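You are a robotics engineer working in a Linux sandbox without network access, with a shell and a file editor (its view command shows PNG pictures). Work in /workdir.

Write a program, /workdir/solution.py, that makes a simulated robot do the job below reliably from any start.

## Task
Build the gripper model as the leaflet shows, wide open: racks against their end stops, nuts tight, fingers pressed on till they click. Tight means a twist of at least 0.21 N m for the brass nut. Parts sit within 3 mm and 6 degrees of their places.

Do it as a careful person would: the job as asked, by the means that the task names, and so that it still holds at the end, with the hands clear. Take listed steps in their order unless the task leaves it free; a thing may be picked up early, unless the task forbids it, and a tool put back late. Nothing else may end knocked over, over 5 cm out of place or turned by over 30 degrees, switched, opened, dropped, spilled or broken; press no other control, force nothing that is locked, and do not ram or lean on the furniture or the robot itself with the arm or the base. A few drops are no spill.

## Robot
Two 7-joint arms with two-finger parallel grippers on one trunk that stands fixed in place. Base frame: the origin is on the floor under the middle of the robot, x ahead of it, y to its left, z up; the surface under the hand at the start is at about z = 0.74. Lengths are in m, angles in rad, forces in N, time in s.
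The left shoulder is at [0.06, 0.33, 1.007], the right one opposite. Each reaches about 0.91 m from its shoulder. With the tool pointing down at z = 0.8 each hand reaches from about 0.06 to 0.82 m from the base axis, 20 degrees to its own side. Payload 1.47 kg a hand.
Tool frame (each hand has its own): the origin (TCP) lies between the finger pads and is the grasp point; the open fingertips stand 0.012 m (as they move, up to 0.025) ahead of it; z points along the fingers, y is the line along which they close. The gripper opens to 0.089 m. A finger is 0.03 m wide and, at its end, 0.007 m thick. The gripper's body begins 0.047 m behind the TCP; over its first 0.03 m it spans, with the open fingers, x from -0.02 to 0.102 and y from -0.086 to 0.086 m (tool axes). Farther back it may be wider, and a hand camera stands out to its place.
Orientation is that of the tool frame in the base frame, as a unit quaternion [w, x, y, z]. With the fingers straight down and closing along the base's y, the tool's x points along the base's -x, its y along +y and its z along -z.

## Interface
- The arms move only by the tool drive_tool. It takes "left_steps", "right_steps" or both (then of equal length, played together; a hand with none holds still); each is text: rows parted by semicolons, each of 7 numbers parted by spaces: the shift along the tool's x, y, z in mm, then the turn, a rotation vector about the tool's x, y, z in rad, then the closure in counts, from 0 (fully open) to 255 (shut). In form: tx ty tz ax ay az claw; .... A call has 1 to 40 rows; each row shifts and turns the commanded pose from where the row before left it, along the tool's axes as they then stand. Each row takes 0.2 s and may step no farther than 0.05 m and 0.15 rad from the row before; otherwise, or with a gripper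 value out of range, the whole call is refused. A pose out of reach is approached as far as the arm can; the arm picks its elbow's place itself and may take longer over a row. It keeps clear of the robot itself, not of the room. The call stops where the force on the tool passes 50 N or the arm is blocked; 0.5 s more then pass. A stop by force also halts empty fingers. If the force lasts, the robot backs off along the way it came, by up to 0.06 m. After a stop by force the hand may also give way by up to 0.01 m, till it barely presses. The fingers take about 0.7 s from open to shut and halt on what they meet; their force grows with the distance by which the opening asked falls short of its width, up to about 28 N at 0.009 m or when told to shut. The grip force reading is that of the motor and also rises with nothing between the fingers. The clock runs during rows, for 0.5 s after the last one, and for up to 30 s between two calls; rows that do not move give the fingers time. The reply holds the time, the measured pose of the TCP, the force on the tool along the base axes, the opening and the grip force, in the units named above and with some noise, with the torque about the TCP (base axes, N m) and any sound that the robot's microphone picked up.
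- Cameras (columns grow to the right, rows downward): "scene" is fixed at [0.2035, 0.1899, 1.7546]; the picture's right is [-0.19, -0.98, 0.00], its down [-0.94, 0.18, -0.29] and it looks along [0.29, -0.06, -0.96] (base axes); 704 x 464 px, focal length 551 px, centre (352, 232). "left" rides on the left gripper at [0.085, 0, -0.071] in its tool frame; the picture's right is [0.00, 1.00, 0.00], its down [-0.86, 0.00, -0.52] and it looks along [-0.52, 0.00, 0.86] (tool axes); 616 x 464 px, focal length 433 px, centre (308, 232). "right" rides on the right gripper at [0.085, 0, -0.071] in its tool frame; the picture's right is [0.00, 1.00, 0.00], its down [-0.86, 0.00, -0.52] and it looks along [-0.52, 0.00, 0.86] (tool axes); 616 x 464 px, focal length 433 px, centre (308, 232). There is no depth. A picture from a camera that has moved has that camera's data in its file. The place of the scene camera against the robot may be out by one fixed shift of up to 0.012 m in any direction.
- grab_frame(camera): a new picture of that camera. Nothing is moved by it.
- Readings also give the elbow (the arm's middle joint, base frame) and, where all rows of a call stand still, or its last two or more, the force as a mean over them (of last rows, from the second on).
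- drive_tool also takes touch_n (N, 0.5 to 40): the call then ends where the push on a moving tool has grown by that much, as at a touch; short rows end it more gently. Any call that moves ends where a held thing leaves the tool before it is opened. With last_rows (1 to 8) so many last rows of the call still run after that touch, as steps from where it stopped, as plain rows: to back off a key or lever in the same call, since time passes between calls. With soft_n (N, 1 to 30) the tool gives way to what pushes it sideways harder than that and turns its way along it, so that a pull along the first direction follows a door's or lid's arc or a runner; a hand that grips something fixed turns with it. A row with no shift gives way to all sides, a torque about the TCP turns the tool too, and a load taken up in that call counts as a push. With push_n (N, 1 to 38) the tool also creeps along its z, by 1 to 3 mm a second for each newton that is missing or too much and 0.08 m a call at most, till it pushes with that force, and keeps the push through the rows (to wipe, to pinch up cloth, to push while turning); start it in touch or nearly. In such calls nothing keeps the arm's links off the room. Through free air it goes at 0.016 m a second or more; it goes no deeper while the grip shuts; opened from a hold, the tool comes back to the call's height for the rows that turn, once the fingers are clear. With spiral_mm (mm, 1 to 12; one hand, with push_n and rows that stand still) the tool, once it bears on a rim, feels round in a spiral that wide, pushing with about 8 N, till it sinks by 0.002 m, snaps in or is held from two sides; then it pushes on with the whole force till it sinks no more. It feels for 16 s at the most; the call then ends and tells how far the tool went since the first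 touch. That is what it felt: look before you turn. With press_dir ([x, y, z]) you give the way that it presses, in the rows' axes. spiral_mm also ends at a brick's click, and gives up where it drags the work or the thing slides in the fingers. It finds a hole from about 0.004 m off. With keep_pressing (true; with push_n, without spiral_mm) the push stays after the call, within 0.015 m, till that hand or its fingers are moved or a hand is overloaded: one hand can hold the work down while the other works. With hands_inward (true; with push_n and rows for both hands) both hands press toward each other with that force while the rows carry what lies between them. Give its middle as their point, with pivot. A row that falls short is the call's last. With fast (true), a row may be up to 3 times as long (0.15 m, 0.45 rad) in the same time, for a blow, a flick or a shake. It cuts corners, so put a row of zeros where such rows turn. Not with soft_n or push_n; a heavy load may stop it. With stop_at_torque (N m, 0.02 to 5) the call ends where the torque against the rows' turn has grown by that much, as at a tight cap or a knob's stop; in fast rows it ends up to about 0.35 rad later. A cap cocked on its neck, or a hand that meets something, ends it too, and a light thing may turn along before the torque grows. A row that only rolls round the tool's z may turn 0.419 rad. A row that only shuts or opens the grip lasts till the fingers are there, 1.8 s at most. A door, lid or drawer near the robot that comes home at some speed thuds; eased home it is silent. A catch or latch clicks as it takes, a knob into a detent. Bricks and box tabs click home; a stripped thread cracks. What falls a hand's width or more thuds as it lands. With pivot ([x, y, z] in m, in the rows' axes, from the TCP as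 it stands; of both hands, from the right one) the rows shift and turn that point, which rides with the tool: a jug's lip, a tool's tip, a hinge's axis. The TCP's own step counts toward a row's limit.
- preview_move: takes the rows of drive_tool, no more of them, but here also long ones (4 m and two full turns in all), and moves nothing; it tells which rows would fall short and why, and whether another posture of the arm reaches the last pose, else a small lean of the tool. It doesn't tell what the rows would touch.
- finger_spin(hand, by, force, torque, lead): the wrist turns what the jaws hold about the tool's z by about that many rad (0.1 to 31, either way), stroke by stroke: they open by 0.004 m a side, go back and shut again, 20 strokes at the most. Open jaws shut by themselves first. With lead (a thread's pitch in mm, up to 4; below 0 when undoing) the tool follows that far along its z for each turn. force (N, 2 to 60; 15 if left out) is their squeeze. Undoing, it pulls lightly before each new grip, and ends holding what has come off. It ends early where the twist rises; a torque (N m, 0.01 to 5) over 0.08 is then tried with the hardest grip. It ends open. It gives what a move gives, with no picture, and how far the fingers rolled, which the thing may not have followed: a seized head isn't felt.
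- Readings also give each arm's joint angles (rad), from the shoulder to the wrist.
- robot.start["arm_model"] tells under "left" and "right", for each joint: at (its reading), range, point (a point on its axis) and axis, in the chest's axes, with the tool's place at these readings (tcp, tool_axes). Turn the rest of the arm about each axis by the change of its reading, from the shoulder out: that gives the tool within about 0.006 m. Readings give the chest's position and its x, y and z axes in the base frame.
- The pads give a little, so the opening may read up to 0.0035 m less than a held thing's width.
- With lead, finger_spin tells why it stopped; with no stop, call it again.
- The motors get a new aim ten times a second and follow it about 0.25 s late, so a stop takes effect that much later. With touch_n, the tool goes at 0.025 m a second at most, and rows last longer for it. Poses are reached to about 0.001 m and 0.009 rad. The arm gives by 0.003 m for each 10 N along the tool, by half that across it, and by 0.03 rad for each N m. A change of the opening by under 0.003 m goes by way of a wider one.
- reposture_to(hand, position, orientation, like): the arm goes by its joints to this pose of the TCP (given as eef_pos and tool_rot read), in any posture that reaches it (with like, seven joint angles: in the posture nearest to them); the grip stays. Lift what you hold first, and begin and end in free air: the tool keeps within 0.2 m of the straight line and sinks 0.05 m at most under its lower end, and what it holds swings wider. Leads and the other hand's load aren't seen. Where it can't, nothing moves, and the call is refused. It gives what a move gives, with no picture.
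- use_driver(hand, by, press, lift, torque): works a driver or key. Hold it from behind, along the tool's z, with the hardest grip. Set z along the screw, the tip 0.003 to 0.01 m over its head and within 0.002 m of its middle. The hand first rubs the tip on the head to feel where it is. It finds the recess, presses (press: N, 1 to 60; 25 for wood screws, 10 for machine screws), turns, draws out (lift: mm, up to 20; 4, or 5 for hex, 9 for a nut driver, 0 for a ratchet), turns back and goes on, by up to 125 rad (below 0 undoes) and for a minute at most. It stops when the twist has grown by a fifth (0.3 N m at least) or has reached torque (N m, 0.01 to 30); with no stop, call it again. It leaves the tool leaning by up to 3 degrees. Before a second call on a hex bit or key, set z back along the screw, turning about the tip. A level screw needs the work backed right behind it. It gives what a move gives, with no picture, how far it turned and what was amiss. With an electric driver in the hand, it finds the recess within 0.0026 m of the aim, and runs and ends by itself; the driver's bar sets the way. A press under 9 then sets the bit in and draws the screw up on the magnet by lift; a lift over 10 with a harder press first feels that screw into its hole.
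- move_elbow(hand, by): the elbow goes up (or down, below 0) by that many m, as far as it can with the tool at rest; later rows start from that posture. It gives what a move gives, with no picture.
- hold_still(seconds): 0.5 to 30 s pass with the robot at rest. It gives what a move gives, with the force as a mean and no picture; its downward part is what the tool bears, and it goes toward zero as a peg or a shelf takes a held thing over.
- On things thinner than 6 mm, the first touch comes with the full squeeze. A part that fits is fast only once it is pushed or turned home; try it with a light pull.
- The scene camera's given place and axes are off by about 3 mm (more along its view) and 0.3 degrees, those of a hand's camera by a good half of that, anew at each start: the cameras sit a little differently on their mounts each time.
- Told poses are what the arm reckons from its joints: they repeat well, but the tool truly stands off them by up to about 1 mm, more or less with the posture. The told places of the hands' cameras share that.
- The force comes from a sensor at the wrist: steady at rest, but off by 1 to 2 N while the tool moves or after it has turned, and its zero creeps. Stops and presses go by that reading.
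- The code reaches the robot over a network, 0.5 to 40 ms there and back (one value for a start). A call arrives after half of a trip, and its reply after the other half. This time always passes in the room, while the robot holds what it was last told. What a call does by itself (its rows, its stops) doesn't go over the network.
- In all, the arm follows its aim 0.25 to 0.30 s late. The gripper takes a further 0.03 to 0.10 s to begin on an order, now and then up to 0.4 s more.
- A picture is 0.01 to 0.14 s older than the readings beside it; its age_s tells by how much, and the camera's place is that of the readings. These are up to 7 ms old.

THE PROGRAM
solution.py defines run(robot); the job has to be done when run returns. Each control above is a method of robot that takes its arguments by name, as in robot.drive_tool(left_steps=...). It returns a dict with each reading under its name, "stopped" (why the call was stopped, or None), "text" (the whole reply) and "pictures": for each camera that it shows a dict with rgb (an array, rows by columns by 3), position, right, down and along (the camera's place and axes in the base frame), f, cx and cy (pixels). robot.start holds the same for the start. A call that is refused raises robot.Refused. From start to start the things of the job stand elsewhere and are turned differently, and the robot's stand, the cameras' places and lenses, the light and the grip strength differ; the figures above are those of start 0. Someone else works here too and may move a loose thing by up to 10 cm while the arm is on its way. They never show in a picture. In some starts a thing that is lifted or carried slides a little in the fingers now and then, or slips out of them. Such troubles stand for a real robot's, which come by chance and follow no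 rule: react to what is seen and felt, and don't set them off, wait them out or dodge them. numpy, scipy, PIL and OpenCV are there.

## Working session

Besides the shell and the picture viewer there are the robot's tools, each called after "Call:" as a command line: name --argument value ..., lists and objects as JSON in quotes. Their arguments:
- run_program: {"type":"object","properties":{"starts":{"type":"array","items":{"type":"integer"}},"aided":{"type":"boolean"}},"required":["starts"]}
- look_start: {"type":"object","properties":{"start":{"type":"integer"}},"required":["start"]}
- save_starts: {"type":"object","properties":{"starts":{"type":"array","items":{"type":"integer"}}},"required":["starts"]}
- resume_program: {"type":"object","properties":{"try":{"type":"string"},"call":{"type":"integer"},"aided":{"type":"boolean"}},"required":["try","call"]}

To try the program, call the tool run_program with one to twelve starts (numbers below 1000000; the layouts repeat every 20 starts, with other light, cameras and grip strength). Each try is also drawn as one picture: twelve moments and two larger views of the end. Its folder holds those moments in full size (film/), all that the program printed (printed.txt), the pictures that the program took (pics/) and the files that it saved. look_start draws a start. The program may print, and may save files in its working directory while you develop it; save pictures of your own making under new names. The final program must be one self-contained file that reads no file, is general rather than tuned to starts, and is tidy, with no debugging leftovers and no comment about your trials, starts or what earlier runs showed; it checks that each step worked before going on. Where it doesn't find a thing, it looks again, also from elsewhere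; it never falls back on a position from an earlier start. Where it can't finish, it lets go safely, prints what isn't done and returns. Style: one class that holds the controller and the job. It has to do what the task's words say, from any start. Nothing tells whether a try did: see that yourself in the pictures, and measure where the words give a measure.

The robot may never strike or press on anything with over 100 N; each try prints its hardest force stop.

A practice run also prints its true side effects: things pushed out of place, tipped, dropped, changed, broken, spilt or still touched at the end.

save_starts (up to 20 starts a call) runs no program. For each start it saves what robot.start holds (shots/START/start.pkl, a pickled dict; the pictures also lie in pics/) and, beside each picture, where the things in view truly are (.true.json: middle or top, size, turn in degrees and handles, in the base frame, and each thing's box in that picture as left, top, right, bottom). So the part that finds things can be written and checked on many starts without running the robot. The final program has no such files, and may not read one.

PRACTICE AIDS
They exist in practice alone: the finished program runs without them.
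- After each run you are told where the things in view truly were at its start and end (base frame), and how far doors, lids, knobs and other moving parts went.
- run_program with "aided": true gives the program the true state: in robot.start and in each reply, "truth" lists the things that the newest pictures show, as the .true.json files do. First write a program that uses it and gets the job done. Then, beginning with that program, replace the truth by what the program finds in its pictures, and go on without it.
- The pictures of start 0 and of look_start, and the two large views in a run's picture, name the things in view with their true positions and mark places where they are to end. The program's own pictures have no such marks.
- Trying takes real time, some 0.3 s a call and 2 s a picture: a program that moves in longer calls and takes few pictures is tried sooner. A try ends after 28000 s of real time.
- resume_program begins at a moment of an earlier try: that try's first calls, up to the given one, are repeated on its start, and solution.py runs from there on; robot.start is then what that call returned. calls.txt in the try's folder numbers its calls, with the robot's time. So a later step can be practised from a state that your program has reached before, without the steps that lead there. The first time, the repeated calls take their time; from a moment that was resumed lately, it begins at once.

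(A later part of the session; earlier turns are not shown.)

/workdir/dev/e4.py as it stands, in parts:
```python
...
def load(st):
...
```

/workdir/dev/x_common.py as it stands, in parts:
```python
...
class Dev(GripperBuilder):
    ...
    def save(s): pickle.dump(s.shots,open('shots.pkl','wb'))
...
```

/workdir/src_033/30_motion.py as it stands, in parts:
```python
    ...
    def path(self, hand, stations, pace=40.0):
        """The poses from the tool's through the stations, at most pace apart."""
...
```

Call:
run_program --starts '[108,109,110]'

```text
start 108: the program ran to its end; ended at 1235 s after 582 calls; force stops 0; side effects: none; picture: runs/034_start108/film.png
truly, at the start (base frame, m): gripper housing middle [0.475, 0.15, 0.791], turned -90.0 degrees; thrust ring middle [0.344, 0.124, 0.751], turned 90.0 degrees; pinion middle [0.377, -0.09, 0.76], turned 88.0 degrees; cover plate middle [0.62, 0.078, 0.756], turned -125.0 degrees; guide bar middle [0.665, 0.319, 0.748], turned 92.0 degrees; gear rack middle [0.597, 0.369, 0.77], turned -57.0 degrees; finger pad middle [0.378, 0.26, 0.763], turned -50.0 degrees; guide bar middle [0.646, -0.147, 0.76], turned 157.0 degrees; gear rack middle [0.538, -0.06, 0.77], turned 87.0 degrees; finger pad middle [0.637, 0.233, 0.763], turned 148.0 degrees; brass nut middle [0.356, 0.416, 0.759], turned 63.0 degrees; gripper finger middle [0.456, 0.389, 0.777], turned -52.0 degrees; brass nut middle [0.353, -0.189, 0.747], turned 157.0 degrees; gripper finger middle [0.493, -0.153, 0.777], turned 152.0 degrees; yellow plug middle [0.577, 0.527, 0.746], turned -11.0 degrees; yellow plug middle [0.612, 0.527, 0.746], turned -42.0 degrees
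truly, at the end (base frame, m): gripper housing middle [0.474, 0.151, 0.791], turned -91.0 degrees; pinion middle [0.474, 0.151, 0.814], turned 118.0 degrees; cover plate middle [0.474, 0.15, 0.818], turned -91.0 degrees; guide bar middle [0.518, 0.15, 0.806], turned 89.0 degrees; gear rack middle [0.485, 0.137, 0.816], turned 89.0 degrees; finger pad middle [0.473, 0.123, 0.869], turned 90.0 degrees; guide bar middle [0.43, 0.151, 0.806], turned -91.0 degrees; gear rack middle [0.463, 0.164, 0.816], turned -91.0 degrees; finger pad middle [0.474, 0.178, 0.869], turned -92.0 degrees; brass nut middle [0.43, 0.151, 0.83], turned -122.0 degrees; gripper finger middle [0.474, 0.108, 0.849], turned 90.0 degrees; brass nut middle [0.517, 0.15, 0.83], turned 21.0 degrees; gripper finger middle [0.475, 0.193, 0.849], turned -91.0 degrees; yellow plug middle [0.577, 0.527, 0.746], turned -11.0 degrees; yellow plug middle [0.612, 0.527, 0.746], turned -42.0 degrees
The ring is in its place.
Trying again: the pinion has moved.
The pinion is in its place.
The bar is in its place.
Trying again: the fingers did not close well on the bar.
Trying again: the bar slipped out.
The bar is in its place.
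The rack is in its place.
The rack is in its place.
The cover is in its place.
The nut is in its place.
The nut is in its place.
The finger is in its place.
The finger is in its place.
The pad is in its place.
The pad is in its place.
The pad is in its place.
The gripper model is built.

start 109: the program ran to its end; ended at 3731 s after 2346 calls; force stops 0; side effects: gripper nut0 on the floor; picture: runs/034_start109/film.png
truly, at the start (base frame, m): gripper housing middle [0.475, 0.1, 0.791], turned -90.0 degrees; thrust ring middle [0.329, 0.201, 0.744], turned 44.0 degrees; pinion middle [0.485, -0.241, 0.754], turned 99.0 degrees; cover plate middle [0.598, 0.054, 0.756], turned 13.0 degrees; guide bar middle [0.603, 0.258, 0.76], turned 72.0 degrees; gear rack middle [0.594, 0.42, 0.77], turned 53.0 degrees; finger pad middle [0.421, -0.008, 0.763], turned 112.0 degrees; guide bar middle [0.649, -0.13, 0.76], turned 112.0 degrees; gear rack middle [0.538, -0.11, 0.77], turned 87.0 degrees; finger pad middle [0.322, -0.023, 0.751], turned -109.0 degrees; brass nut middle [0.354, 0.447, 0.747], turned -71.0 degrees; gripper finger middle [0.445, 0.328, 0.777], turned 34.0 degrees; brass nut middle [0.332, -0.141, 0.747], turned 48.0 degrees; gripper finger middle [0.46, -0.167, 0.777], turned 2.0 degrees; gripper kit board middle [0.5, 0.1, 0.746], turned -90.0 degrees
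truly, at the end (base frame, m): gripper housing middle [0.475, 0.1, 0.791], turned -90.0 degrees; pinion middle [0.475, 0.1, 0.814], turned 150.0 degrees; cover plate middle [0.475, 0.101, 0.818], turned 90.0 degrees; guide bar middle [0.518, 0.1, 0.806], turned 90.0 degrees; gear rack middle [0.486, 0.087, 0.816], turned 90.0 degrees; finger pad middle [0.421, -0.008, 0.763], turned 112.0 degrees; guide bar middle [0.431, 0.1, 0.806], turned 90.0 degrees; gear rack middle [0.464, 0.113, 0.816], turned -90.0 degrees; finger pad middle [0.322, -0.023, 0.751], turned -109.0 degrees; gripper finger middle [0.449, 0.33, 0.777], turned 34.0 degrees; brass nut middle [0.431, 0.1, 0.83], turned -5.0 degrees; gripper finger middle [0.46, -0.167, 0.777], turned 2.0 degrees; yellow plug middle [0.577, 0.477, 0.747], turned -74.0 degrees; yellow plug middle [0.617, 0.475, 0.747], turned -142.0 degrees
The ring is in its place.
Trying again: the pinion has moved.
The pinion is in its place.
The bar is in its place.
The bar is in its place.
The rack is in its place.
The rack is in its place.
The cover is in its place.
The nut is in its place.
Trying again: the left hand was stopped in row 12 (left hand): the held thing left the tool; the commanded pose is now the measured one.
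Trying again: the nut has moved.
Trying again: the nut has moved.
Trying again: the nut has moved.
Trying again: the nut has moved.
Trying again: the nut has moved.
Trying again: the fingers did not close well on the nut.
Stopped: the nut has moved. Not done: nut, finger, finger, pad, pad.

start 110: the program ran to its end; ended at 1089 s after 493 calls; force stops 0; side effects: none; picture: runs/034_start110/film.png
truly, at the start (base frame, m): gripper housing middle [0.359, 0.108, 0.79], turned -2.0 degrees; thrust ring middle [0.281, 0.261, 0.744], turned 89.0 degrees; pinion middle [0.564, -0.013, 0.76], turned 50.0 degrees; cover plate middle [0.504, 0.215, 0.756], turned -93.0 degrees; guide bar middle [0.587, 0.31, 0.76], turned -66.0 degrees; gear rack middle [0.553, 0.414, 0.77], turned 6.0 degrees; finger pad middle [0.319, 0.325, 0.763], turned -33.0 degrees; guide bar middle [0.565, -0.219, 0.76], turned -62.0 degrees; gear rack middle [0.488, -0.11, 0.77], turned 87.0 degrees; finger pad middle [0.372, -0.076, 0.763], turned -179.0 degrees; brass nut middle [0.383, 0.395, 0.759], turned -139.0 degrees; gripper finger middle [0.45, 0.417, 0.777], turned 167.0 degrees; brass nut middle [0.396, -0.12, 0.759], turned 155.0 degrees; gripper finger middle [0.457, -0.193, 0.777], turned 19.0 degrees; gripper kit board middle [0.45, 0.1, 0.746], turned -90.0 degrees; yellow plug middle [0.527, 0.477, 0.746], turned -11.0 degrees
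truly, at the end (base frame, m): gripper housing middle [0.359, 0.108, 0.79], turned -2.0 degrees; pinion middle [0.359, 0.108, 0.813], turned 88.0 degrees; cover plate middle [0.359, 0.109, 0.817], turned 178.0 degrees; guide bar middle [0.358, 0.065, 0.805], turned -1.0 degrees; gear rack middle [0.372, 0.119, 0.815], turned 178.0 degrees; finger pad middle [0.385, 0.107, 0.868], turned -2.0 degrees; guide bar middle [0.36, 0.152, 0.805], turned -2.0 degrees; gear rack middle [0.345, 0.097, 0.814], turned -2.0 degrees; finger pad middle [0.33, 0.109, 0.867], turned 179.0 degrees; brass nut middle [0.357, 0.065, 0.829], turned 58.0 degrees; gripper finger middle [0.4, 0.107, 0.848], turned 178.0 degrees; brass nut middle [0.36, 0.152, 0.829], turned 53.0 degrees; gripper finger middle [0.316, 0.109, 0.847], turned -1.0 degrees; yellow plug middle [0.527, 0.477, 0.746], turned -11.0 degrees; yellow plug middle [0.562, 0.477, 0.746], turned -42.0 degrees; yellow lead middle [0.545, 0.595, 0.742]
Trying again: the fingers did not close well on the ring.
The ring is in its place.
The pinion is in its place.
The bar is in its place.
The bar is in its place.
The rack is in its place.
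The rack is in its place.
The cover is in its place.
The nut is in its place.
The nut is in its place.
The finger is in its place.
The finger is in its place.
The pad is in its place.
The pad is in its place.
The pad is in its place.
The gripper model is built.
```

```bash
cd /workdir && ls runs/034_start109 | head; ls runs/034_start109/pics | wc -l; grep -n "left the tool\|stopped" runs/034_start109/calls.txt | cut -c1-200 | head -20; sed -n 1,3p runs/034_start109/calls.txt | cut -c1-300
```

```text
calls.txt
film
film.png
pics
printed.txt
solution.py
1452
1 10.0 s drive_tool
2 10.0 s preview_move
3 16.4 s drive_tool
```

View /workdir/runs/034_start109/film.png

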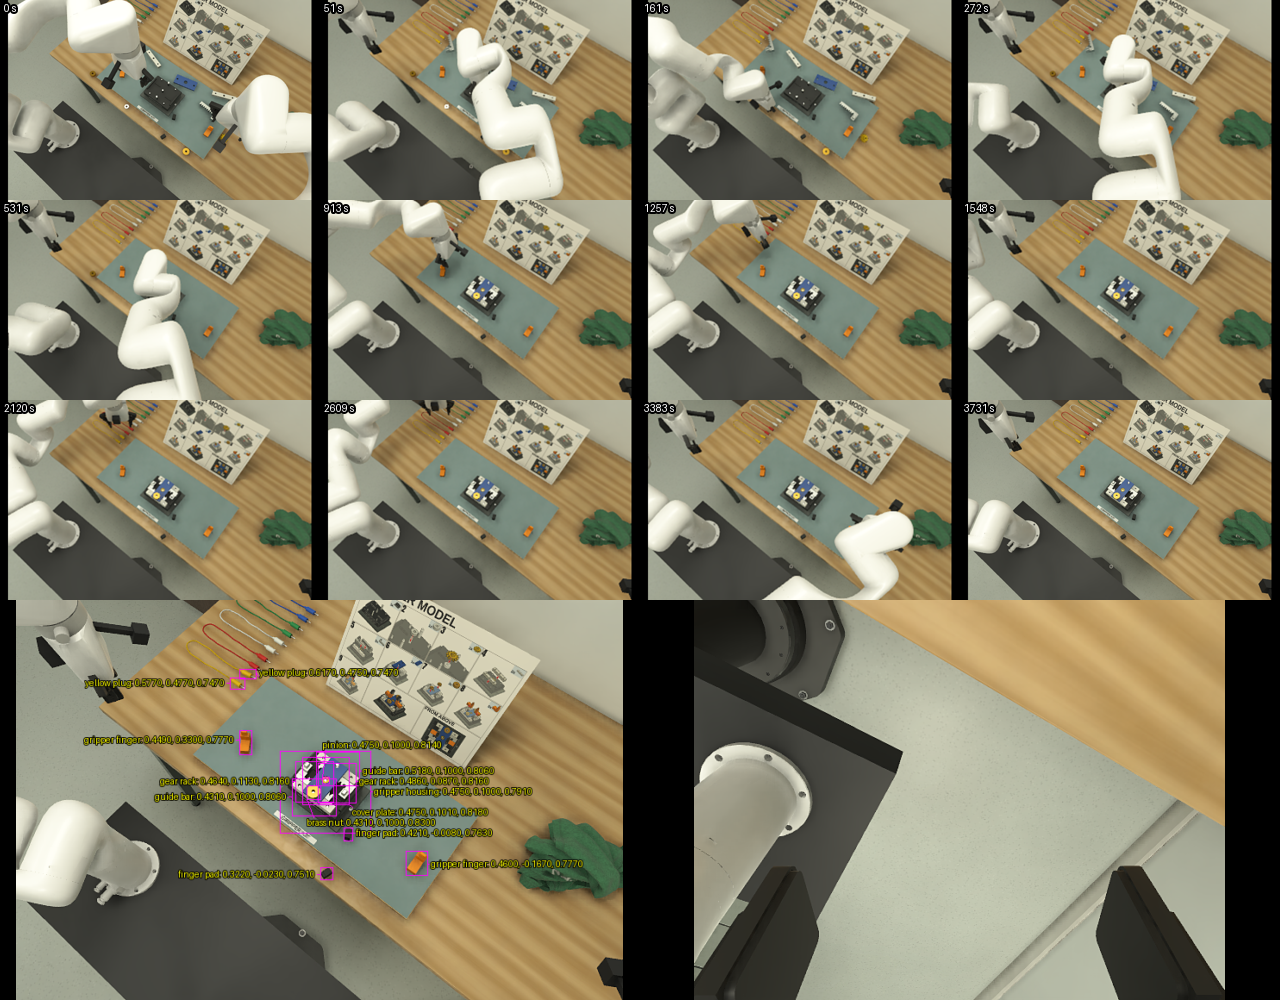

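```bash
cd /workdir && awk '$2>=800 && $2<=935' runs/034_start109/calls.txt | tr '\n' ';' | cut -c1-3500; echo; ls runs/034_start109/pics | grep png | sed -n 1,400p | tr '\n' ' ' | cut -c1-200; cat src/70_handle.py
```

```text
411 801.8 s preview_move;412 803.7 s drive_tool;413 803.7 s grab_frame;414 804.0 s preview_move;415 808.1 s drive_tool;416 808.1 s grab_frame;417 810.8 s preview_move;418 814.3 s drive_tool;419 814.4 s grab_frame;420 814.4 s preview_move;421 816.8 s drive_tool;422 816.8 s grab_frame;423 816.8 s preview_move;424 818.5 s drive_tool;425 818.6 s grab_frame;426 818.6 s preview_move;427 821.0 s drive_tool;428 821.0 s grab_frame;429 824.0 s drive_tool;430 824.0 s preview_move;431 827.3 s drive_tool;432 827.3 s grab_frame;433 827.4 s preview_move;434 829.7 s drive_tool;435 829.7 s grab_frame;436 829.8 s preview_move;437 831.5 s drive_tool;438 831.5 s grab_frame;439 831.6 s preview_move;440 833.9 s drive_tool;441 833.9 s grab_frame;442 839.1 s preview_move;443 841.7 s drive_tool;444 841.7 s grab_frame;445 841.9 s preview_move;446 846.1 s drive_tool;447 846.1 s grab_frame;448 851.1 s drive_tool;449 851.1 s preview_move;450 854.3 s drive_tool;451 854.3 s grab_frame;452 854.5 s preview_move;453 858.6 s drive_tool;454 858.7 s grab_frame;455 862.5 s preview_move;456 865.4 s drive_tool;457 865.4 s grab_frame;458 865.6 s preview_move;459 869.8 s drive_tool;460 869.8 s grab_frame;461 873.7 s preview_move;462 875.4 s drive_tool;463 875.4 s grab_frame;464 875.6 s preview_move;465 879.8 s drive_tool;466 879.8 s grab_frame;467 884.4 s preview_move;468 886.1 s drive_tool;469 886.2 s grab_frame;470 886.4 s preview_move;471 890.5 s drive_tool;472 890.5 s grab_frame;473 894.3 s preview_move;474 896.6 s drive_tool;475 896.6 s grab_frame;476 896.8 s preview_move;477 902.0 s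 drive_tool;478 902.0 s grab_frame;479 906.5 s preview_move;480 908.5 s drive_tool;481 908.5 s grab_frame;482 908.7 s preview_move;483 912.8 s drive_tool;484 912.9 s grab_frame;485 915.3 s preview_move;486 918.9 s drive_tool;487 918.9 s grab_frame;488 918.9 s preview_move;489 921.3 s drive_tool;490 921.3 s grab_frame;491 921.3 s preview_move;492 923.1 s drive_tool;493 923.1 s grab_frame;494 923.1 s preview_move;495 925.5 s drive_tool;496 925.5 s grab_frame;497 928.5 s drive_tool;498 928.5 s preview_move;499 932.1 s drive_tool;500 932.1 s grab_frame;501 932.1 s preview_move;502 934.5 s drive_tool;503 934.5 s grab_frame;504 934.5 s preview_move;

000_left.png 000_right.png 000_scene.png 006_right.png 011_left.png 014_left.png 017_left.png 021_left.png 024_left.png 029_right.png 033_right.png 036_right.png 039_right.png 043_right.png 047_right.

    # ------------------------------------------------------------------ handling

    def pick(self, plan):
        """Grips a part, after a last look at it from just above."""
        hand, part, grip = plan.hand, plan.part, plan.grip
        grips = self.models[part.kind].grips
        for other in grips:     # counted as failed until the part is in the hand
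            other.failures += other.width == grip.width and self.angle(other.pose[:3, 2], grip.pose[:3, 2]) < 20
        self.set_opening(hand, grip.width + plan.play)
        self.travel(hand, plan.tool @ self.pose((0, 0, -45)))
        if not self.still_there(part, self.look(hand)):
            raise RuntimeError(f"the {part.kind} has moved")
        tool = part.pose @ grip.pose @ self.pose((0, -self.jaw_offset(hand), 0))
        self.reach_down(hand, tool, part.kind, grip.overlap - 3.5)
        self.set_opening(hand, 0)
        self.say("gripped", round(self.width(hand), 1), "of", grip.width, "off", (np.linalg.inv(tool) @ self.tool[hand])[:3, 3], self.force(hand))  # dbg
        if not -2.5 < self.width(hand) - grip.width < 1.6:
            self.let_go(hand, grip.width + plan.play)
            raise RuntimeError(f"the fingers did not close well on the {part.kind}")
        for other in grips:
            other.failures = 0
        missed = np.linalg.inv(tool) @ self.tool[hand]
        taken = grip.pose @ self.pose((missed[0, 3], -self.jaw_offset(hand), missed[2, 3]))
        self.loose = [other for other in self.loose if other is not part]
        self.held = Record(hand=hand, part=part, width=grip.width, planned=grip.pose, taken=taken, pose=taken)

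    def reach_down(self, hand, tool, kind, spare=0.0):
        """Brings the open fingers round a part, feeling a second time where they seem to meet something.

        If they meet it again with no more than the spare depth left, they stay just short of it.
        """
        for force in (5, 7):
            if not self.feel(hand, tool, force, pace=5) or self.offset(self.tool[hand], tool)[0] < 2.5:
                return
            self.say("met", (np.linalg.inv(tool) @ self.tool[hand])[:3, 3], self.force(hand), self.reading[hand + "_torque"], self.sounds())  # dbg
            if force == 7 and self.offset(self.tool[hand], tool)[0] < spare:
                return self.move(hand, self.tool[hand] @ self.pose((0, 0, -0.7)))
            self.move(hand, self.tool[hand] @ self.pose((0, 0, -4)), pace=4)
        raise RuntimeError(f"the fingers met something on their way to the {kind}")

    def is_fast(self, hand):
        """Pulls lightly on what a hand holds, twice, and tells whether it stays where it is."""
        start = self.tool[hand]
        return all(self.feel(hand, self.raised(start, 8), 5, pace=1) and self.above(hand, start) < 3.5
                   for _ in range(2))

    def lift(self, height):
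        """Raises the held part, or lets it go if it is fast to something heavier."""
        held = self.held
        start = self.tool[held.hand]
        if self.is_fast(held.hand):
            self.let_go(held.hand, held.width + RELEASE)
            raise RuntimeError(f"the {held.part.kind} is stuck")
        self.move(held.hand, self.raised(start, height), pace=10)

    def jaw_offset(self, hand):
        """Where along the tool's y the camera has seen the middle of the jaws."""
        return np.median(self.jaw_offsets[hand] or [0])

    def holds(self):
        return self.width(self.held.hand) > self.held.width - 3

    def let_go(self, hand, opening):
        """Opens the fingers and draws them back."""
        self.set_opening(hand, opening)
        self.held = None
        self.move(hand, self.tool[hand] @ self.pose((0, 0, -35)), pace=8)

    def look_past(self):
        """Takes a view with the hand that holds a part, and finds how the part sits in the fingers now."""
        held = self.held
        if not self.holds():
            raise RuntimeError(f"the {held.part.kind} slipped out")
        view, model = self.look(held.hand), self.models[held.part.kind]
        tool = view.tool
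        guess = tool @ np.linalg.inv(held.taken)
        pose, score = self.fit(model, guess, [view], (1.5, 1, 0.7, 0.05, 0.1, 0.3), tool, reaches=(6, 4, 3, 2, 2))
        slid, better = self.fit(model, guess, [view], (5, 1, 5, 0.05, 8, 0.3), tool, reaches=(16, 12, 8, 6, 4, 3, 2, 2))
        self.say("hold", (pose - guess)[:3, 3] @ tool[:3, :3], round(score, 2), "free", (slid - guess)[:3, 3] @ tool[:3, :3], np.degrees(self.rotvec(slid @ np.linalg.inv(guess))) @ tool[:3, :3], round(better, 2))  # dbg
        held.pose = held.taken
        if better > max(score + 0.1, 0.3) and self.moved(model, slid, guess) > 2.5:
            held.pose = held.taken = np.linalg.inv(slid) @ tool
        elif score > 0.35 and self.moved(model, pose, guess) > 2.2:
            held.pose = held.taken = np.linalg.inv(pose) @ tool
        elif score > 0.35 and held.part.kind != "pad":
            shift = (pose - guess)[:3, 3] @ tool[:3, :3]
            held.pose = np.linalg.inv(self.pose(tool[:3, :3] @ (shift * (-0.35, 0, -0.35))) @ pose) @ tool
            self.jaw_offsets[held.hand].append((np.linalg.inv(held.pose) @ held.planned)[1, 3])
        view.fingers += self.placed(model.planes, tool @ np.linalg.inv(held.pose))
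        return view

    def moved(self, model, pose, other):
        """How far a part's corners lie apart in two poses, at the most."""
        return np.linalg.norm(self.apply(pose, model.corners) - self.apply(other, model.corners), axis=1).max()

    def set_down(self, pose):
        """Leaves the held part standing at a pose on the board."""
        held = self.held
        hand = held.hand
        self.travel(hand, self.raised(pose @ held.pose, 22))
        self.look_past()
        self.move(hand, self.raised(pose @ held.pose, 7), pace=10)
        self.feel(hand, self.raised(pose @ held.pose, -4), 2.5, pace=1.2)
        self.say("set down", (self.tool[hand] - pose @ held.pose)[:3, 3], self.force(hand))  # dbg
        held.part.pose = pose
        self.loose.insert(0, held.part)
        self.let_go(hand, held.width + 14)

    def hover(self, step, heights, aim):
        """Brings the held part just over its seat by sight and returns the tool's pose at the seat."""
        held, views = self.held, []
        hand, rise, shift = held.hand, step.entry - step.seat[2, 3], self.pose((*aim, 0))

        def over(height):
            return self.housing @ self.raised(step.seat @ step.symmetry, rise + height) @ held.pose @ shift

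        for height in heights:
            if height > 20:
                self.travel(hand, over(height))
            else:
                self.move(hand, over(height), pace=15)
            views.append(self.look_past())
            if not self.track_housing(views):
                raise RuntimeError("the housing is not where it was")
            self.follow_carrier(step, views)
        self.move(hand, over(3), pace=3)
        self.say("hover", (self.tool[hand] - over(3))[:3, 3])  # dbg
        return over(-rise)

    def above(self, hand, goal):
        return self.tool[hand][2, 3] - goal[2, 3]

    def sink(self, hand, goal, force):
        """Lowers the tool toward a pose, and a little beyond, until it meets a force; tells what height is left."""
        start = self.raised(goal, self.above(hand, goal) - 1)
        self.drive(hand, self.path(hand, [start, self.raised(goal, -2 - 0.35 * force)], 2.5), touch_n=force)
        self.say("sink", force, (self.tool[hand] - goal)[:3, 3], self.force(hand), self.reading[hand + "_torque"], self.sounds())  # dbg
        for _ in range(3):
            if self.force(hand)[2] > 2.5:
                self.drive(hand, [np.eye(4), self.pose((0, 0, -0.3 * self.force(hand)[2]))])
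                self.say("eased", (self.tool[hand] - goal)[:3, 3], self.force(hand))  # dbg
        return self.above(hand, goal)

    def here(self, hand, goal):
        """A goal moved sideways to where the tool is."""
        return self.raised(self.tool[hand], -self.above(hand, goal))

    def insert(self, step):
        """Brings the gripped part onto its seat, looking again and then feeling for the way where it catches.

        A part that is already fast there is only pressed on.
        """
        hand, rise, force = self.held.hand, step.entry - step.seat[2, 3], PUSH.get(step.kind, 8)
        goal = self.housing @ step.seat @ step.symmetry @ self.held.pose
        if np.linalg.norm((goal - self.tool[hand])[:2, 3]) < 4 and self.is_fast(hand):
            self.sink(hand, self.here(hand, goal), force)
            return self.here(hand, goal)
        self.lift(20)
        for attempt, aim in enumerate(AIMS if step.kind in PUSH else AIMS[:4]):
            goal = self.hover(step, (9,) if attempt else (36, 9), aim)
            left = self.sink(hand, goal, force)
            if left > SEATED and step.kind not in PUSH and (attempt or left < rise - 3):
                self.stay(hand, 3, push_n=9, spiral_mm=min(1.5 + attempt, 3.5))
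                self.say("spiral", (self.tool[hand] - goal)[:3, 3], self.reading.get("stopped"))  # dbg
                left = self.sink(hand, self.here(hand, goal), force)
            if not self.holds():
                raise RuntimeError(f"the {step.kind} slipped out")
            if left < rise + 3 and self.bites(hand) if step.kind == "nut" else left < SEATED:
                return self.here(hand, goal)
            self.move(hand, self.raised(self.here(hand, goal), max(rise, left) + 4), pace=4)
        raise RuntimeError(f"the {step.kind} does not go onto its seat")

    def bites(self, hand):
        """Turns a nut a little on its stud and tells by a light pull whether it has caught the thread."""
        start = self.tool[hand]
        self.drive(hand, self.path(hand, [start @ self.turned(z=50)]), push_n=3)
        if self.is_fast(hand):
            return True
        self.move(hand, self.raised(start, self.above(hand, start)))
        return False

    def grip_low(self, goal):
        """Moves the fingers down a nut on its stud, so that they keep it while it spins; returns the new goal."""
        held = self.held
        drop = self.apply(held.pose, self.fingertip(held.width) * UP)[2] - 2.5
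        if drop < 1:
            return goal
        self.set_opening(held.hand, held.width + RELEASE)
        self.feel(held.hand, self.raised(self.tool[held.hand], -drop), 3, pace=1)
        self.set_opening(held.hand, 0)
        held.pose = held.taken = self.raised(held.pose, -drop)
        self.say("lower grip", round(drop, 1), self.width(held.hand), self.force(held.hand))  # dbg
        return self.raised(goal, -drop)

    def screw_on(self, hand, goal):
        """Spins a nut down its stud and tightens it; one that does not run down is undone again."""
        held, self.held = self.held, None
        rolled = 0
        for _ in range(4):
            stop = str(self.take(self.robot.finger_spin(hand=hand, by=31, lead=PITCH, torque=TIGHT)))
            rolled += self.reading["fingers rolled"]
            self.say("spin", (self.tool[hand] - goal)[:3, 3], self.force(hand), self.sounds())  # dbg
            if "torque asked for" in stop or "nothing" in stop or self.above(hand, goal) < -3:
                break
        if "torque asked for" in stop and (rolled > 26 or self.above(hand, goal) < 3.5):
            return
        for _ in range(0 if "nothing" in stop else 4):
            self.take(self.robot.finger_spin(hand=hand, by=-31, lead=-PITCH, force=40))
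            self.say("undo", (self.tool[hand] - goal)[:3, 3], self.width(hand), self.sounds())  # dbg
            if self.width(hand) < held.width + 1.6:
                self.held = held
                break
        else:
            self.let_go(hand, held.width + RELEASE)
        raise RuntimeError("the nut did not run down its stud")

    def click_on(self, hand, goal):
        """Presses a finger down until it is heard to click, or else is felt to hold."""
        for force in (24, 32, 38):
            if not self.clicked:
                self.sink(hand, goal, force)
        if not self.clicked and not self.is_fast(hand):
            raise RuntimeError("the finger did not click")

    def push_to_stop(self, hand, step):
        """Slides the rack under the held part outward against its end stop."""
        outward = -(self.housing @ step.seat)[:3, 0]
        start = self.tool[hand]
        self.feel(hand, self.pose((max(self.slide(step), 0) + 4) * outward + 0.6 * UP) @ start, 3, pace=0.7)
        self.say("pushed", round((self.tool[hand] - start)[:3, 3] @ outward, 1), round(self.force(hand) @ outward, 1), self.sounds())  # dbg

    @staticmethod
    def slide(step):
        """How far a sliding part sits inward of its place."""
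        return (np.linalg.inv(step.place) @ step.seat)[0, 3] * (step.kind in SLIDING)

    def push_again(self, step):
        """Takes hold of a built part once more to push its rack against the end stop."""
        hand, width = step.held.hand, step.held.width
        tool = self.housing @ step.seat @ step.symmetry @ step.held.pose
        self.park(OTHER[hand])
        self.set_opening(hand, width + RELEASE + 3)
        self.travel(hand, self.raised(tool, 35))
        self.reach_down(hand, self.raised(tool, 1), step.kind)
        self.set_opening(hand, 0)
        self.push_to_stop(hand, step)
        self.let_go(hand, width + RELEASE)
    # dbg
    def sounds(self):  # dbg
        return [line[:300] for line in self.reading["text"].split("\n") if not line.startswith(("left", "right", "chest", "time_s")) and "as was asked" not in line]  # dbg
```

```bash
cd /workdir && cat src/30_motion.py; sed -n 140,200p src/80_job.py
```

```text
    # -------------------------------------------------------------------- motion

    def take(self, reply):
        """Keeps the readings of a reply and returns why its call stopped, if it did."""
        self.reading = reply
        self.clicked |= "snap" in reply.get("text", "")
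        for hand in HANDS:
            w, x, y, z = reply[hand + "_tool_rot"]
            axes = Rotation.from_quat([x, y, z, w]).as_matrix()
            self.tool[hand] = self.pose(np.array(reply[hand + "_eef_pos"]) * 1000, axes)
        return reply.get("stopped")

    def width(self, hand):
        return self.reading[hand + "_width"] * 1000

    def force(self, hand):
        return np.array(self.reading[hand + "_wrist_force"])

    def pointing(self, heading, pitch=0.0):
        """Tool axes; at heading 0 the camera is on the robot's side of the fingers."""
        return self.rot(z=heading) @ self.rot(y=pitch) @ DOWN

    def view_pose(self, point, heading, pitch, distance):
        """The tool pose at which the camera looks at a point from a distance."""
        axes = self.pointing(heading, pitch)
        return self.pose(point - axes @ (CAMERA_AT + distance * CAMERA_LOOKS), axes)

    def twist(self, hand, pose):
        """Splits a tool pose into a lean and a heading, and tells the wrist's winding there."""
        lean = self.swing(-UP, pose[:3, 2])
        flat = lean.T @ pose[:3, :3] @ DOWN
        heading = np.degrees(np.arctan2(flat[1, 0], flat[0, 0]))
        bearing = np.degrees(np.arctan2(*(pose[:3, 3] - SHOULDER[hand])[1::-1]))
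        return self.rotvec(lean), heading, (SIDE[hand] * (heading - bearing) + 30) % 360 - 30

    def stretch(self, hand, pose):
        """How far the wrist is from the shoulder at a tool pose."""
        x, y, z = self.apply(np.linalg.inv(pose), SHOULDER[hand])
        return np.hypot(np.hypot(x, y) - 76, z + WRIST)

    def strain(self, hand, pose):
        """How awkward a pose is: a wrist near its limits, fingers that point back, a long or a short reach."""
        lean, _, winding = self.twist(hand, pose)
        outward = self.unit((pose[:3, 3] - SHOULDER[hand])[:2])
        stretch = self.stretch(hand, pose)
        return ((abs(winding - 140) / 140) ** 4 + 2 * max(0, -pose[:2, 2] @ outward) + np.linalg.norm(lean)
                + max(0, (stretch - EASY_STRETCH) / 15, (200 - stretch) / 50))

    def leg(self, hand, start, end, winding, pace):
        """Poses along a straight line, turning the way that the wrist can follow."""
        lean0, heading0, wound0 = self.twist(hand, start)
        lean1, heading1, wound1 = self.twist(hand, end)
        wound0 += 360 * round((winding - wound0) / 360)
        for other in (wound1 - 360, wound1 + 360):
            if -45 < other < 345 and abs(other - wound0) < abs(wound1 - wound0):
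                wound1 = other
        turn = heading1 - heading0
        turn += 360 * round((SIDE[hand] * (wound1 - wound0) - turn) / 360)
        shift = end[:3, 3] - start[:3, 3]
        sweep = np.hypot(np.radians(turn), np.linalg.norm(lean1 - lean0))
        count = int(np.ceil(max(np.linalg.norm(shift) / pace, sweep / (max(pace, 40) / 320), 1)))
        poses = []
        for part in np.arange(1, count + 1) / count:
            lean = Rotation.from_rotvec(lean0 + part * (lean1 - lean0)).as_matrix()
            poses.append(self.pose(start[:3, 3] + part * shift, lean @ self.pointing(heading0 + part * turn)))
        return poses, wound1

    def path(self, hand, stations, pace=40.0):
        """The poses from the tool's through the stations, at most pace apart."""
        poses = [self.tool[hand]]
        winding = 180 + np.degrees(self.reading[hand + "_joint angles"][6])
        for station in stations:
            more, winding = self.leg(hand, poses[-1], station, winding, pace)
            poses += more
        return poses

    def rows(self, hand, poses):
        steps = [np.linalg.inv(before) @ after for before, after in zip(poses, poses[1:])]
        rows = [[f"{value:.5f}" for value in (*step[:3, 3], *self.rotvec(step))] for step in steps]
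        return {hand + "_steps": "; ".join(" ".join(row + [str(self.claw[hand])]) for row in rows)}

    def cramped(self, hand, pose):
        """Whether the wrist is too near a shoulder at a tool pose."""
        wrist = self.apply(pose, -WRIST * UP)
        own, other = (np.linalg.norm(wrist - SHOULDER[one]) for one in (hand, OTHER[hand]))
        return np.less((self.stretch(hand, pose), own, other), CRAMPED).any()

    def reaches(self, hand, stations):
        """Whether the arm can follow a path through the stations."""
        if any(self.cramped(hand, pose) for pose in stations):
            return False
        try:
            reply = self.robot.preview_move(**self.rows(hand, self.path(hand, stations, 220)))
        except self.robot.Refused:
            return False
        return "fall short" not in reply["text"]

    def drive(self, hand, poses, **options):
        """Drives from the first pose through the others and returns why it stopped, if it did."""
        for first in range(0, len(poses) - 1, 40):
            stop = self.take(self.robot.drive_tool(**self.rows(hand, poses[first:first + 41]), **options))
            if stop:
                return stop
        return None

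    def stay(self, hand, rows=1, **options):
        return self.drive(hand, [self.tool[hand]] * (rows + 1), **options)

    def feel(self, hand, goal, force, pace=3.0):
        """Moves slowly toward a pose and tells whether a touch ended the move."""
        return bool(self.drive(hand, self.path(hand, [goal], pace), touch_n=force))

    def follow(self, hand, stations, pace=40.0):
        """Moves through free air and tells whether the tool came to rest at the last station."""
        goal = stations[-1]
        for way in (stations, [goal], [goal]):
            stop = self.drive(hand, self.path(hand, way, pace) + [goal])
            if stop:
                raise RuntimeError(f"the {hand} hand was {stop}")
            miss = max(self.offset(goal, self.tool[hand]))
            if miss > 6: self.say("SHORT", round(miss), self.desc(goal), self.desc(self.tool[hand]), self.reading[hand + "_joint angles"], round(self.stretch(hand, self.tool[hand])), self.reading["text"][:300])  # dbg
            if not 3 < miss < 10:
                break
        return miss <= 3

    def move(self, hand, *stations, pace=40.0):
        if not self.follow(hand, stations, pace):
            raise RuntimeError(f"the {hand} hand fell short of its goal")

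    def set_opening(self, hand, opening):
        self.claw[hand] = int(np.clip(round(255 * (1 - opening / FULL_OPEN)), 0, 255))
        self.stay(hand)

                if self.unchecked:
                    self.check(step)
                    print(f"The {step.kind} is in its place.")
                else:
                    self.fit_part(step)
                mishap = False
            except self.troubles as trouble:
                mishap = True
                self.lost = Record(kind=step.kind, at=self.place_of_mishap())
                step.failures += 1
                if step.failures == 8:
                    raise
                print(f"Trying again: {trouble}.")

    def clear_hands(self):
        """Leaves the hands empty and out of the way, and tells whether that worked."""
        for _ in range(3):
            with suppress(*self.troubles):
                self.withdraw()
                if self.held:
                    self.put_away()
                for hand in HANDS:
                    self.park(hand)
                return True
        return False

    def run(self):
        """Does the job, or as much of it as can be done."""
        try:
            self.build()
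            print("The gripper model is built.")
        except (LookupError, *self.troubles) as trouble:
            undone = ", ".join(step.kind for step in self.unchecked + self.to_do)
            print(f"Stopped: {trouble}. Not done: {undone}.")
        if not self.clear_hands():
            print("The hands could not be cleared.")
```

```bash
cd /workdir && awk '$2>=690 && $2<=800' runs/034_start109/calls.txt | tr '\n' ';' | cut -c1-3500; echo; python3 - <<'E'
import json,glob,os
import numpy as np
fs=sorted(glob.glob('runs/034_start109/pics/*.json'),key=lambda f:int(os.path.basename(f).split('_')[0]))
for f in fs:
    n=int(os.path.basename(f).split('_')[0])
    if 340<=n<=420:
        d=json.load(open(f)); print(os.path.basename(f), {k:(np.round(v,3).tolist() if k in('position','along') else v) for k,v in d.items() if k in ('position','along')})
E
cat src/60_plan.py
```

```text
341 690.4 s drive_tool;342 692.6 s drive_tool;343 693.7 s drive_tool;344 696.5 s drive_tool;345 698.4 s drive_tool;346 699.4 s drive_tool;347 699.4 s preview_move;348 702.6 s drive_tool;349 703.9 s drive_tool;350 703.9 s grab_frame;351 704.0 s preview_move;352 706.3 s drive_tool;353 706.3 s grab_frame;354 706.4 s preview_move;355 708.1 s drive_tool;356 708.1 s grab_frame;357 708.2 s preview_move;358 710.5 s drive_tool;359 710.6 s grab_frame;360 714.0 s drive_tool;361 714.0 s preview_move;362 717.3 s drive_tool;363 718.5 s drive_tool;364 718.5 s grab_frame;365 718.5 s preview_move;366 720.9 s drive_tool;367 720.9 s grab_frame;368 720.9 s preview_move;369 722.7 s drive_tool;370 722.7 s grab_frame;371 722.7 s preview_move;372 725.1 s drive_tool;373 725.1 s grab_frame;374 731.8 s preview_move;375 734.3 s drive_tool;376 734.4 s grab_frame;377 734.6 s preview_move;378 738.8 s drive_tool;379 738.8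 s grab_frame;380 743.9 s drive_tool;381 743.9 s preview_move;382 746.9 s drive_tool;383 746.9 s grab_frame;384 747.1 s preview_move;385 751.3 s drive_tool;386 751.3 s grab_frame;387 755.4 s preview_move;388 758.9 s drive_tool;389 758.9 s grab_frame;390 759.2 s preview_move;391 763.3 s drive_tool;392 763.3 s grab_frame;393 767.6 s preview_move;394 769.3 s drive_tool;395 769.3 s grab_frame;396 769.6 s preview_move;397 773.7 s drive_tool;398 773.7 s grab_frame;399 778.8 s preview_move;400 780.7 s drive_tool;401 780.7 s grab_frame;402 781.0 s preview_move;403 785.1 s drive_tool;404 785.1 s grab_frame;405 789.2 s preview_move;406 791.3 s drive_tool;407 791.4 s grab_frame;408 791.6 s preview_move;409 796.8 s drive_tool;410 796.8 s grab_frame;

341_right.json {'position': [0.274, -0.093, 0.923], 'along': [0.3, -0.257, -0.919]}
345_right.json {'position': [0.416, -0.136, 0.888], 'along': [-0.515, -0.033, -0.857]}
351_right.json {'position': [0.454, 0.183, 0.97], 'along': [-0.144, -0.5, -0.854]}
353_right.json {'position': [0.454, 0.183, 0.944], 'along': [-0.132, -0.509, -0.851]}
369_right.json {'position': [0.516, 0.112, 0.955], 'along': [-0.508, -0.075, -0.858]}
374_left.json {'position': [0.424, 0.424, 0.922], 'along': [-0.37, 0.132, -0.92]}
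377_left.json {'position': [0.367, 0.522, 0.922], 'along': [-0.071, -0.391, -0.918]}
381_left.json {'position': [0.4, 0.377, 0.88], 'along': [-0.287, 0.433, -0.854]}
393_left.json {'position': [0.513, 0.151, 1.126], 'along': [-0.279, -0.005, -0.96]}
396_left.json {'position': [0.513, 0.361, 1.128], 'along': [-0.278, 0.005, -0.961]}
399_left.json {'position': [0.567, 0.36, 1.139], 'along': [0.079, -0.002, -0.997]}
402_left.json {'position': [0.566, 0.15, 1.141], 'along': [0.09, -0.002, -0.996]}
407_right.json {'position': [0.514, -0.07, 1.126], 'along': [-0.281, -0.002, -0.96]}
410_right.json {'position': [0.514, -0.281, 1.128], 'along': [-0.28, -0.001, -0.96]}
413_right.json {'position': [0.566, -0.28, 1.142], 'along': [0.09, -0.002, -0.996]}
416_right.json {'position': [0.566, -0.069, 1.14], 'along': [0.082, -0.008, -0.997]}
419_right.json {'position': [0.379, 0.025, 0.928], 'along': [-0.304, -0.245, -0.921]}
    # ------------------------------------------------------------------ planning

    def things(self, but=None):
        """The models and poses of all that is known to stand on the table."""
        things = [("board", self.board), ("leaflet", self.leaflet), ("housing", self.housing)]
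        things += [(part.kind, part.pose) for part in self.loose if part is not but]
        things += [(step.kind, self.housing @ step.seat) for step in self.built]
        return [(self.models[kind], pose) for kind, pose in things if pose is not None] \
            + [(model, np.eye(4)) for model in self.clutter]

    def clearance(self, body, pose, things, enough=6.0):
        """The gap between a body and the table with its things, as far as it is under what is enough."""
        least = min(enough, self.apply(pose, body.corners)[:, 2].min() - TABLE_Z)
        for model, at in things:
            relative = np.linalg.inv(at) @ pose
            for first, second, between in ((body, model, relative), (model, body, np.linalg.inv(relative))):
                corners = self.apply(between, first.corners)
                if least < 0 or (corners.min(0) > second.high + least).any() \
                        or (corners.max(0) < second.low - least).any():
                    break
                points = self.apply(between, first.points)
                points = points[((points > second.low - least) & (points < second.high + least)).all(1)]
                if len(points):
                    least = min(least, *(self.distance(points, planes).min() for planes in second.planes))
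        return least

    def grip_clearance(self, grip, pose, play, things):
        """The gap round a hand at a part's pose, both holding it and opened by the play."""
        tool = pose @ grip.pose
        gap = self.clearance(self.hand_model(grip.width + play), tool, things)
        return min(gap, self.clearance(self.hand_model(grip.width), tool, things)) if gap > 0 else gap

    def floor_at(self, point):
        """The height of the housing, the board or the table under a point."""
        if (np.abs(self.apply(np.linalg.inv(self.housing), point)[:2]) < (70, 54)).all():
            return self.housing[2, 3]
        return BOARD_Z if (np.abs(self.apply(np.linalg.inv(self.board), point)[:2]) < (150, 320)).all() else TABLE_Z

    def lying(self, model, axes, spot, floor):
        """The pose of a part that rests on a floor with its middle over a spot."""
        middle = axes @ model.middle
        return self.pose((*(spot[:2] - middle[:2]), floor - (model.corners @ axes[2]).min()), axes)

    def usable(self, model, axes):
        """Which of a part's grips keep the hand over the level of the part's lowest point."""
        poses = np.array([grip.pose for grip in model.grips])
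        widths = np.array([grip.width for grip in model.grips])
        ups = axes[2] @ poses[:, :3]
        lowest = np.zeros(len(poses))
        for width in set(widths):
            corners = np.vstack([self.hand_model(width + play).corners for play in (0, 12)])
            lowest[widths == width] = (ups[widths == width, :3] @ corners.T).min(1)
        return (lowest + ups[:, 3] > (model.corners @ axes[2]).min() + 1) & (ups[:, 2] < -0.4)

    def stages(self, model, slants):
        """The attitudes to set a part down in, each with the regrips still needed and its usable grips."""
        attitudes = model.rests + slants
        usable = [self.usable(model, axes) for axes in attitudes]
        turns = [0 if self.lean(model, axes) < 5 else 9 for axes in model.rests] + [1] * len(slants)
        for _, first, second in product(range(3), range(len(turns)), range(len(turns))):
            if (usable[first] & usable[second]).any():
                turns[first] = min(turns[first], turns[second] + 1)
        return sorted(zip(turns, attitudes, usable), key=lambda stage: stage[0])

    def lean(self, model, axes):
        """How far a part is from upright."""
        return min(self.angle(axes[:3, :3] @ symmetry[:3, 2], UP) for symmetry in model.symmetries)

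    def in_reach(self, hand, tool):
        """Whether a tool pose and the way to it suit the arm's length."""
        before = tool @ self.pose((0, 0, -45))
        return self.stretch(hand, tool) < EASY_STRETCH + 22 \
            and not any(self.cramped(hand, pose) for pose in (tool, before, self.raised(before, 70)))

    @staticmethod
    def is_firm(grip):
        return grip.firm and grip.failures < 2

    def picks(self, hand, part, grips):
        """Yields those grips with which the hand gets round the part, the best first."""
        things = self.things(but=part)
        itself = [(self.models[part.kind], part.pose)]
        grips = [grip for grip in grips if self.in_reach(hand, part.pose @ grip.pose)]
        grips.sort(key=lambda grip: grip.cost + grip.failures + self.strain(hand, part.pose @ grip.pose))
        for play, margin in ((16, 2.5), (9, 0.9)):
            found = 0
            for grip in grips:
                tool = part.pose @ grip.pose
                wide = self.hand_model(grip.width + play)
                if self.grip_clearance(grip, part.pose, play, things) > 0.9 \
                        and self.clearance(wide, tool, itself) > 0.9 \
                        and all(self.clearance(wide, tool @ self.pose((0, 0, -back)), things + itself) > margin
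                                for back in (3, 20, 45)):
                    yield Record(hand=hand, part=part, grip=grip, play=play, tool=tool)
                    found += 1
                    if found == 12:
                        break

    def with_route(self, pick, pose):
        """Completes a plan with the part's goal, if the arm can get from the pick to there."""
        place = pose @ pick.grip.pose
        before = pick.tool @ self.pose((0, 0, -45))
        stations = [self.lifted(pick.hand, before, 70), before, pick.tool, self.lifted(pick.hand, pick.tool, 120),
                    self.lifted(pick.hand, place, 70), place]
        return Record(**vars(pick), goal=pose) if self.reaches(pick.hand, stations) else None

    def plan_direct(self, hand, part, firm, step):
        """A pick, with a firm grip or else a weak one, from which the part can go straight to its seat."""
        model, things = self.models[part.kind], self.things(but=part)
        grips = [grip for grip in model.grips if self.is_firm(grip) == firm and (grip.centred or part.kind != "nut")
                 and self.lean(model, -grip.pose[:3, :3].T) < 1 and (part.pose @ grip.pose)[2, 2] < -0.55]
        previews = 0
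        for pick in self.picks(hand, part, grips):
            seats = [self.housing @ step.seat @ symmetry for symmetry in model.symmetries]
            seats = [seat for seat in seats if (seat @ pick.grip.pose)[2, 2] < -0.9]
            for seat in sorted(seats, key=lambda seat: self.strain(hand, seat @ pick.grip.pose))[:6]:
                if self.grip_clearance(pick.grip, seat, RELEASE, things) > 0.9:
                    previews += 1
                    plan = self.with_route(pick, seat)
                    if plan or previews == 12:
                        return plan
                    break
        return None

    def free_spots(self, hand, part):
        """Places on the board with room round them, near the part and in easy reach of the hand."""
        spots = self.apply(self.board, [(x, y, 0) for x in range(-90, 91, 15) for y in range(-260, 261, 20)])
        points = np.vstack([self.apply(pose, model.points[::3]) for model, pose in self.things(but=part)])
        points = points[points[:, 2] > BOARD_Z + 2]
        room = np.array([np.linalg.norm(points[:, :2] - spot[:2], axis=1).min() for spot in spots])
        cost = (np.linalg.norm(spots - part.pose[:3, 3], axis=1) / 12 - np.minimum(room, 90)
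                + np.linalg.norm(spots[:, :2] - (430, 230 * SIDE[hand]), axis=1) / 8)
        chosen = []
        for spot in spots[np.argsort(cost)]:
            if all(np.linalg.norm(spot - other) > 55 for other in chosen):
                chosen.append(spot)
        return chosen[:5]

    def set_downs(self, hand, part, grip, axes, spots):
        """Yields poses on free spots in which the hand can leave a part, the easiest first."""
        model, things = self.models[part.kind], self.things(but=part)
        others, opened = things[1:], self.hand_model(grip.width + 14)
        for spot in spots:
            poses = [self.lying(model, self.rot(z=yaw) @ axes, spot, BOARD_Z) for yaw in range(0, 360, 20)]
            poses = [pose for pose in poses if self.in_reach(hand, pose @ grip.pose)]
            for pose in sorted(poses, key=lambda pose: self.strain(hand, pose @ grip.pose))[:9]:
                if self.clearance(model, self.raised(pose, 4), others, 14) >= 14 \
                        and self.clearance(opened, self.raised(pose @ grip.pose, 6), others) >= 6:
                    yield pose
                    break

    def plan_regrip(self, hand, part, firm):
        """A pick and a free spot that bring the part nearer to standing upright in the open.

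        Either only firm grips on the shortest way there count, or else all grips and ways.
        """
        model, spots = self.models[part.kind], self.free_spots(hand, part)
        here = self.usable(model, part.pose[:3, :3])
        stages = [(turns, axes, here & usable) for turns, axes, usable in model.stages if (here & usable).any()]
        previews = 0
        for turns, axes, usable in stages:
            grips = [grip for grip in compress(model.grips, usable)
                     if not firm or (self.is_firm(grip) and turns == stages[0][0])]
            for pick in islice(self.picks(hand, part, grips), 8):
                for pose in islice(self.set_downs(hand, part, pick.grip, axes, spots), 2):
                    previews += 1
                    plan = self.with_route(pick, pose)
                    if plan or previews == 30:
                        return plan
        return None

    def lifted(self, hand, pose, height):
        """A tool pose raised, and shifted toward the shoulder or away from it as far as the arm's length asks."""
        outward = self.unit((self.apply(pose, -WRIST * UP) - SHOULDER[hand]) * (1, 1, 0))
        longest = max(self.stretch(hand, pose), EASY_STRETCH) + 0.1
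        poses = [self.pose(height * UP + shift * outward) @ pose for shift in sorted(range(-145, 150, 5), key=abs)]
        suited = (one for one in poses if self.stretch(hand, one) <= longest and not self.cramped(hand, one))
        return next(suited, min(poses, key=lambda one: self.stretch(hand, one)))

    def crossing(self, hand, stations, pace):
        """The poses of a path from its first station on."""
        return self.path(hand, stations, pace)[len(self.path(hand, stations[:1], pace)) - 1:]

    def route(self, hand, goal):
        """Stations that take the hand, and what it holds, over everything and round the shoulders to a pose."""
        things = self.things()
        bodies = [(self.hand_model(self.width(hand)), np.eye(4))]
        if self.held and self.held.hand == hand:
            bodies.append((self.models[self.held.part.kind], np.linalg.inv(self.held.pose)))
        top = max([840.0] + [self.apply(pose, model.corners)[:, 2].max() + 12 for model, pose in things
                             if model is not self.models["leaflet"]])
        for extra in (0, 30, 70, 120, 180):
            stations = []
            for pose in (self.tool[hand], goal):
                lowest = min(self.apply(pose @ at, body.corners)[:, 2].min() for body, at in bodies)
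                stations.append(self.lifted(hand, pose, max(0, top + extra - lowest)))
            stations[1:1] = [self.lifted(hand, pose, 0) for pose in self.crossing(hand, stations, 70)
                             if self.cramped(hand, pose)]
            if all(self.clearance(body, pose @ at, things, 10) >= 10
                   for pose in self.crossing(hand, stations, 70) for body, at in bodies):
                break
        return stations + [goal]

    def go(self, hand, goal):
        """Tells whether a hand got to a pose over everything; if not, it has gone back the way it came."""
        stations = self.route(hand, goal)
        poses = self.crossing(hand, stations, 40)
        if self.follow(hand, stations):
            return True
        self.follow(hand, poses[np.argmin([max(self.offset(pose, self.tool[hand])) for pose in poses])::-1])
        return False

    def travel(self, hand, goal):
        """Takes a hand to a pose; an arm that runs into its limits starts anew from its usual posture."""
        if not self.go(hand, goal):
            self.go(hand, self.rest_pose(hand))
            self.reposture(hand)
            if not self.go(hand, goal):
                raise RuntimeError(f"the {hand} arm cannot get where it is needed")

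    def reposture(self, hand):
        """Takes a raised arm by its joints to its usual posture at rest, if there is a way."""
        rest = self.rest_pose(hand)
        x, y, z, w = Rotation.from_matrix(rest[:3, :3]).as_quat().tolist()
        with suppress(self.robot.Refused):
            if self.tool[hand][2, 3] > 950:
                self.take(self.robot.reposture_to(hand=hand, position=(rest[:3, 3] / 1000).tolist(),
                                                  orientation=[w, x, y, z], like=REST_JOINTS))

    def rest_pose(self, hand):
        return self.pose((300, 470 * SIDE[hand], 1060), self.pointing(150 * SIDE[hand]))

    def park(self, hand):
        """Puts a hand out of the way, and rights a wrist that has come to bend backward."""
        if self.offset(self.tool[hand], self.rest_pose(hand))[0] > 20:
            self.travel(hand, self.rest_pose(hand))
            if self.reading[hand + "_joint angles"][5] < 0:
                self.reposture(hand)
```

```bash
cd /workdir && python3 - <<'E'
from PIL import Image, ImageDraw
import glob,os
names=['374_left','377_left','381_left','393_left','396_left','399_left']
W=Image.new('RGB',(616*3,464*2))
for i,n in enumerate(names):
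    im=Image.open(f'runs/034_start109/pics/{n}.png').convert('RGB'); ImageDraw.Draw(im).text((5,5),n,fill='red')
    W.paste(im,(616*(i%3),464*(i//3)))
W.save('v/a1.png')
E
awk '$1>=305 && $1<=362' runs/034_start109/calls.txt | tr '\n' ';'; grep -c finger_spin runs/034_start109/calls.txt;  grep finger_spin runs/034_start109/calls.txt; cat runs/034_start109/pics/381_left.json
```

```text
305 511.3 s drive_tool;306 511.3 s grab_frame;307 513.8 s drive_tool;308 514.9 s drive_tool;309 517.0 s drive_tool;310 518.2 s drive_tool;311 521.8 s drive_tool;312 521.8 s grab_frame;313 523.1 s drive_tool;314 523.1 s grab_frame;315 524.7 s drive_tool;316 526.1 s drive_tool;317 528.0 s drive_tool;318 529.6 s drive_tool;319 531.0 s drive_tool;320 531.9 s drive_tool;321 533.9 s drive_tool;322 534.8 s drive_tool;323 597.7 s finger_spin;324 663.9 s finger_spin;325 664.9 s drive_tool;326 666.6 s drive_tool;327 666.6 s grab_frame;328 671.7 s drive_tool;329 671.7 s preview_move;330 673.8 s drive_tool;331 675.0 s drive_tool;332 675.0 s grab_frame;333 675.2 s preview_move;334 679.4 s drive_tool;335 679.4 s grab_frame;336 680.3 s preview_move;337 681.7 s drive_tool;338 687.0 s drive_tool;339 687.1 s grab_frame;340 689.5 s drive_tool;341 690.4 s drive_tool;342 692.6 s drive_tool;343 693.7 s drive_tool;344 696.5 s drive_tool;345 698.4 s drive_tool;346 699.4 s drive_tool;347 699.4 s preview_move;348 702.6 s drive_tool;349 703.9 s drive_tool;350 703.9 s grab_frame;351 704.0 s preview_move;352 706.3 s drive_tool;353 706.3 s grab_frame;354 706.4 s preview_move;355 708.1 s drive_tool;356 708.1 s grab_frame;357 708.2 s preview_move;358 710.5 s drive_tool;359 710.6 s grab_frame;360 714.0 s drive_tool;361 714.0 s preview_move;362 717.3 s drive_tool;2
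323 597.7 s finger_spin
324 663.9 s finger_spin
{"position": [0.4003, 0.3772, 0.8803], "right": [-0.833, -0.5531, -0.0002], "down": [-0.4727, 0.7118, 0.5195], "along": [-0.2872, 0.4329, -0.8545], "f": 432.6, "cx": 308.0, "cy": 232.0, "age_s": 0.016}
```

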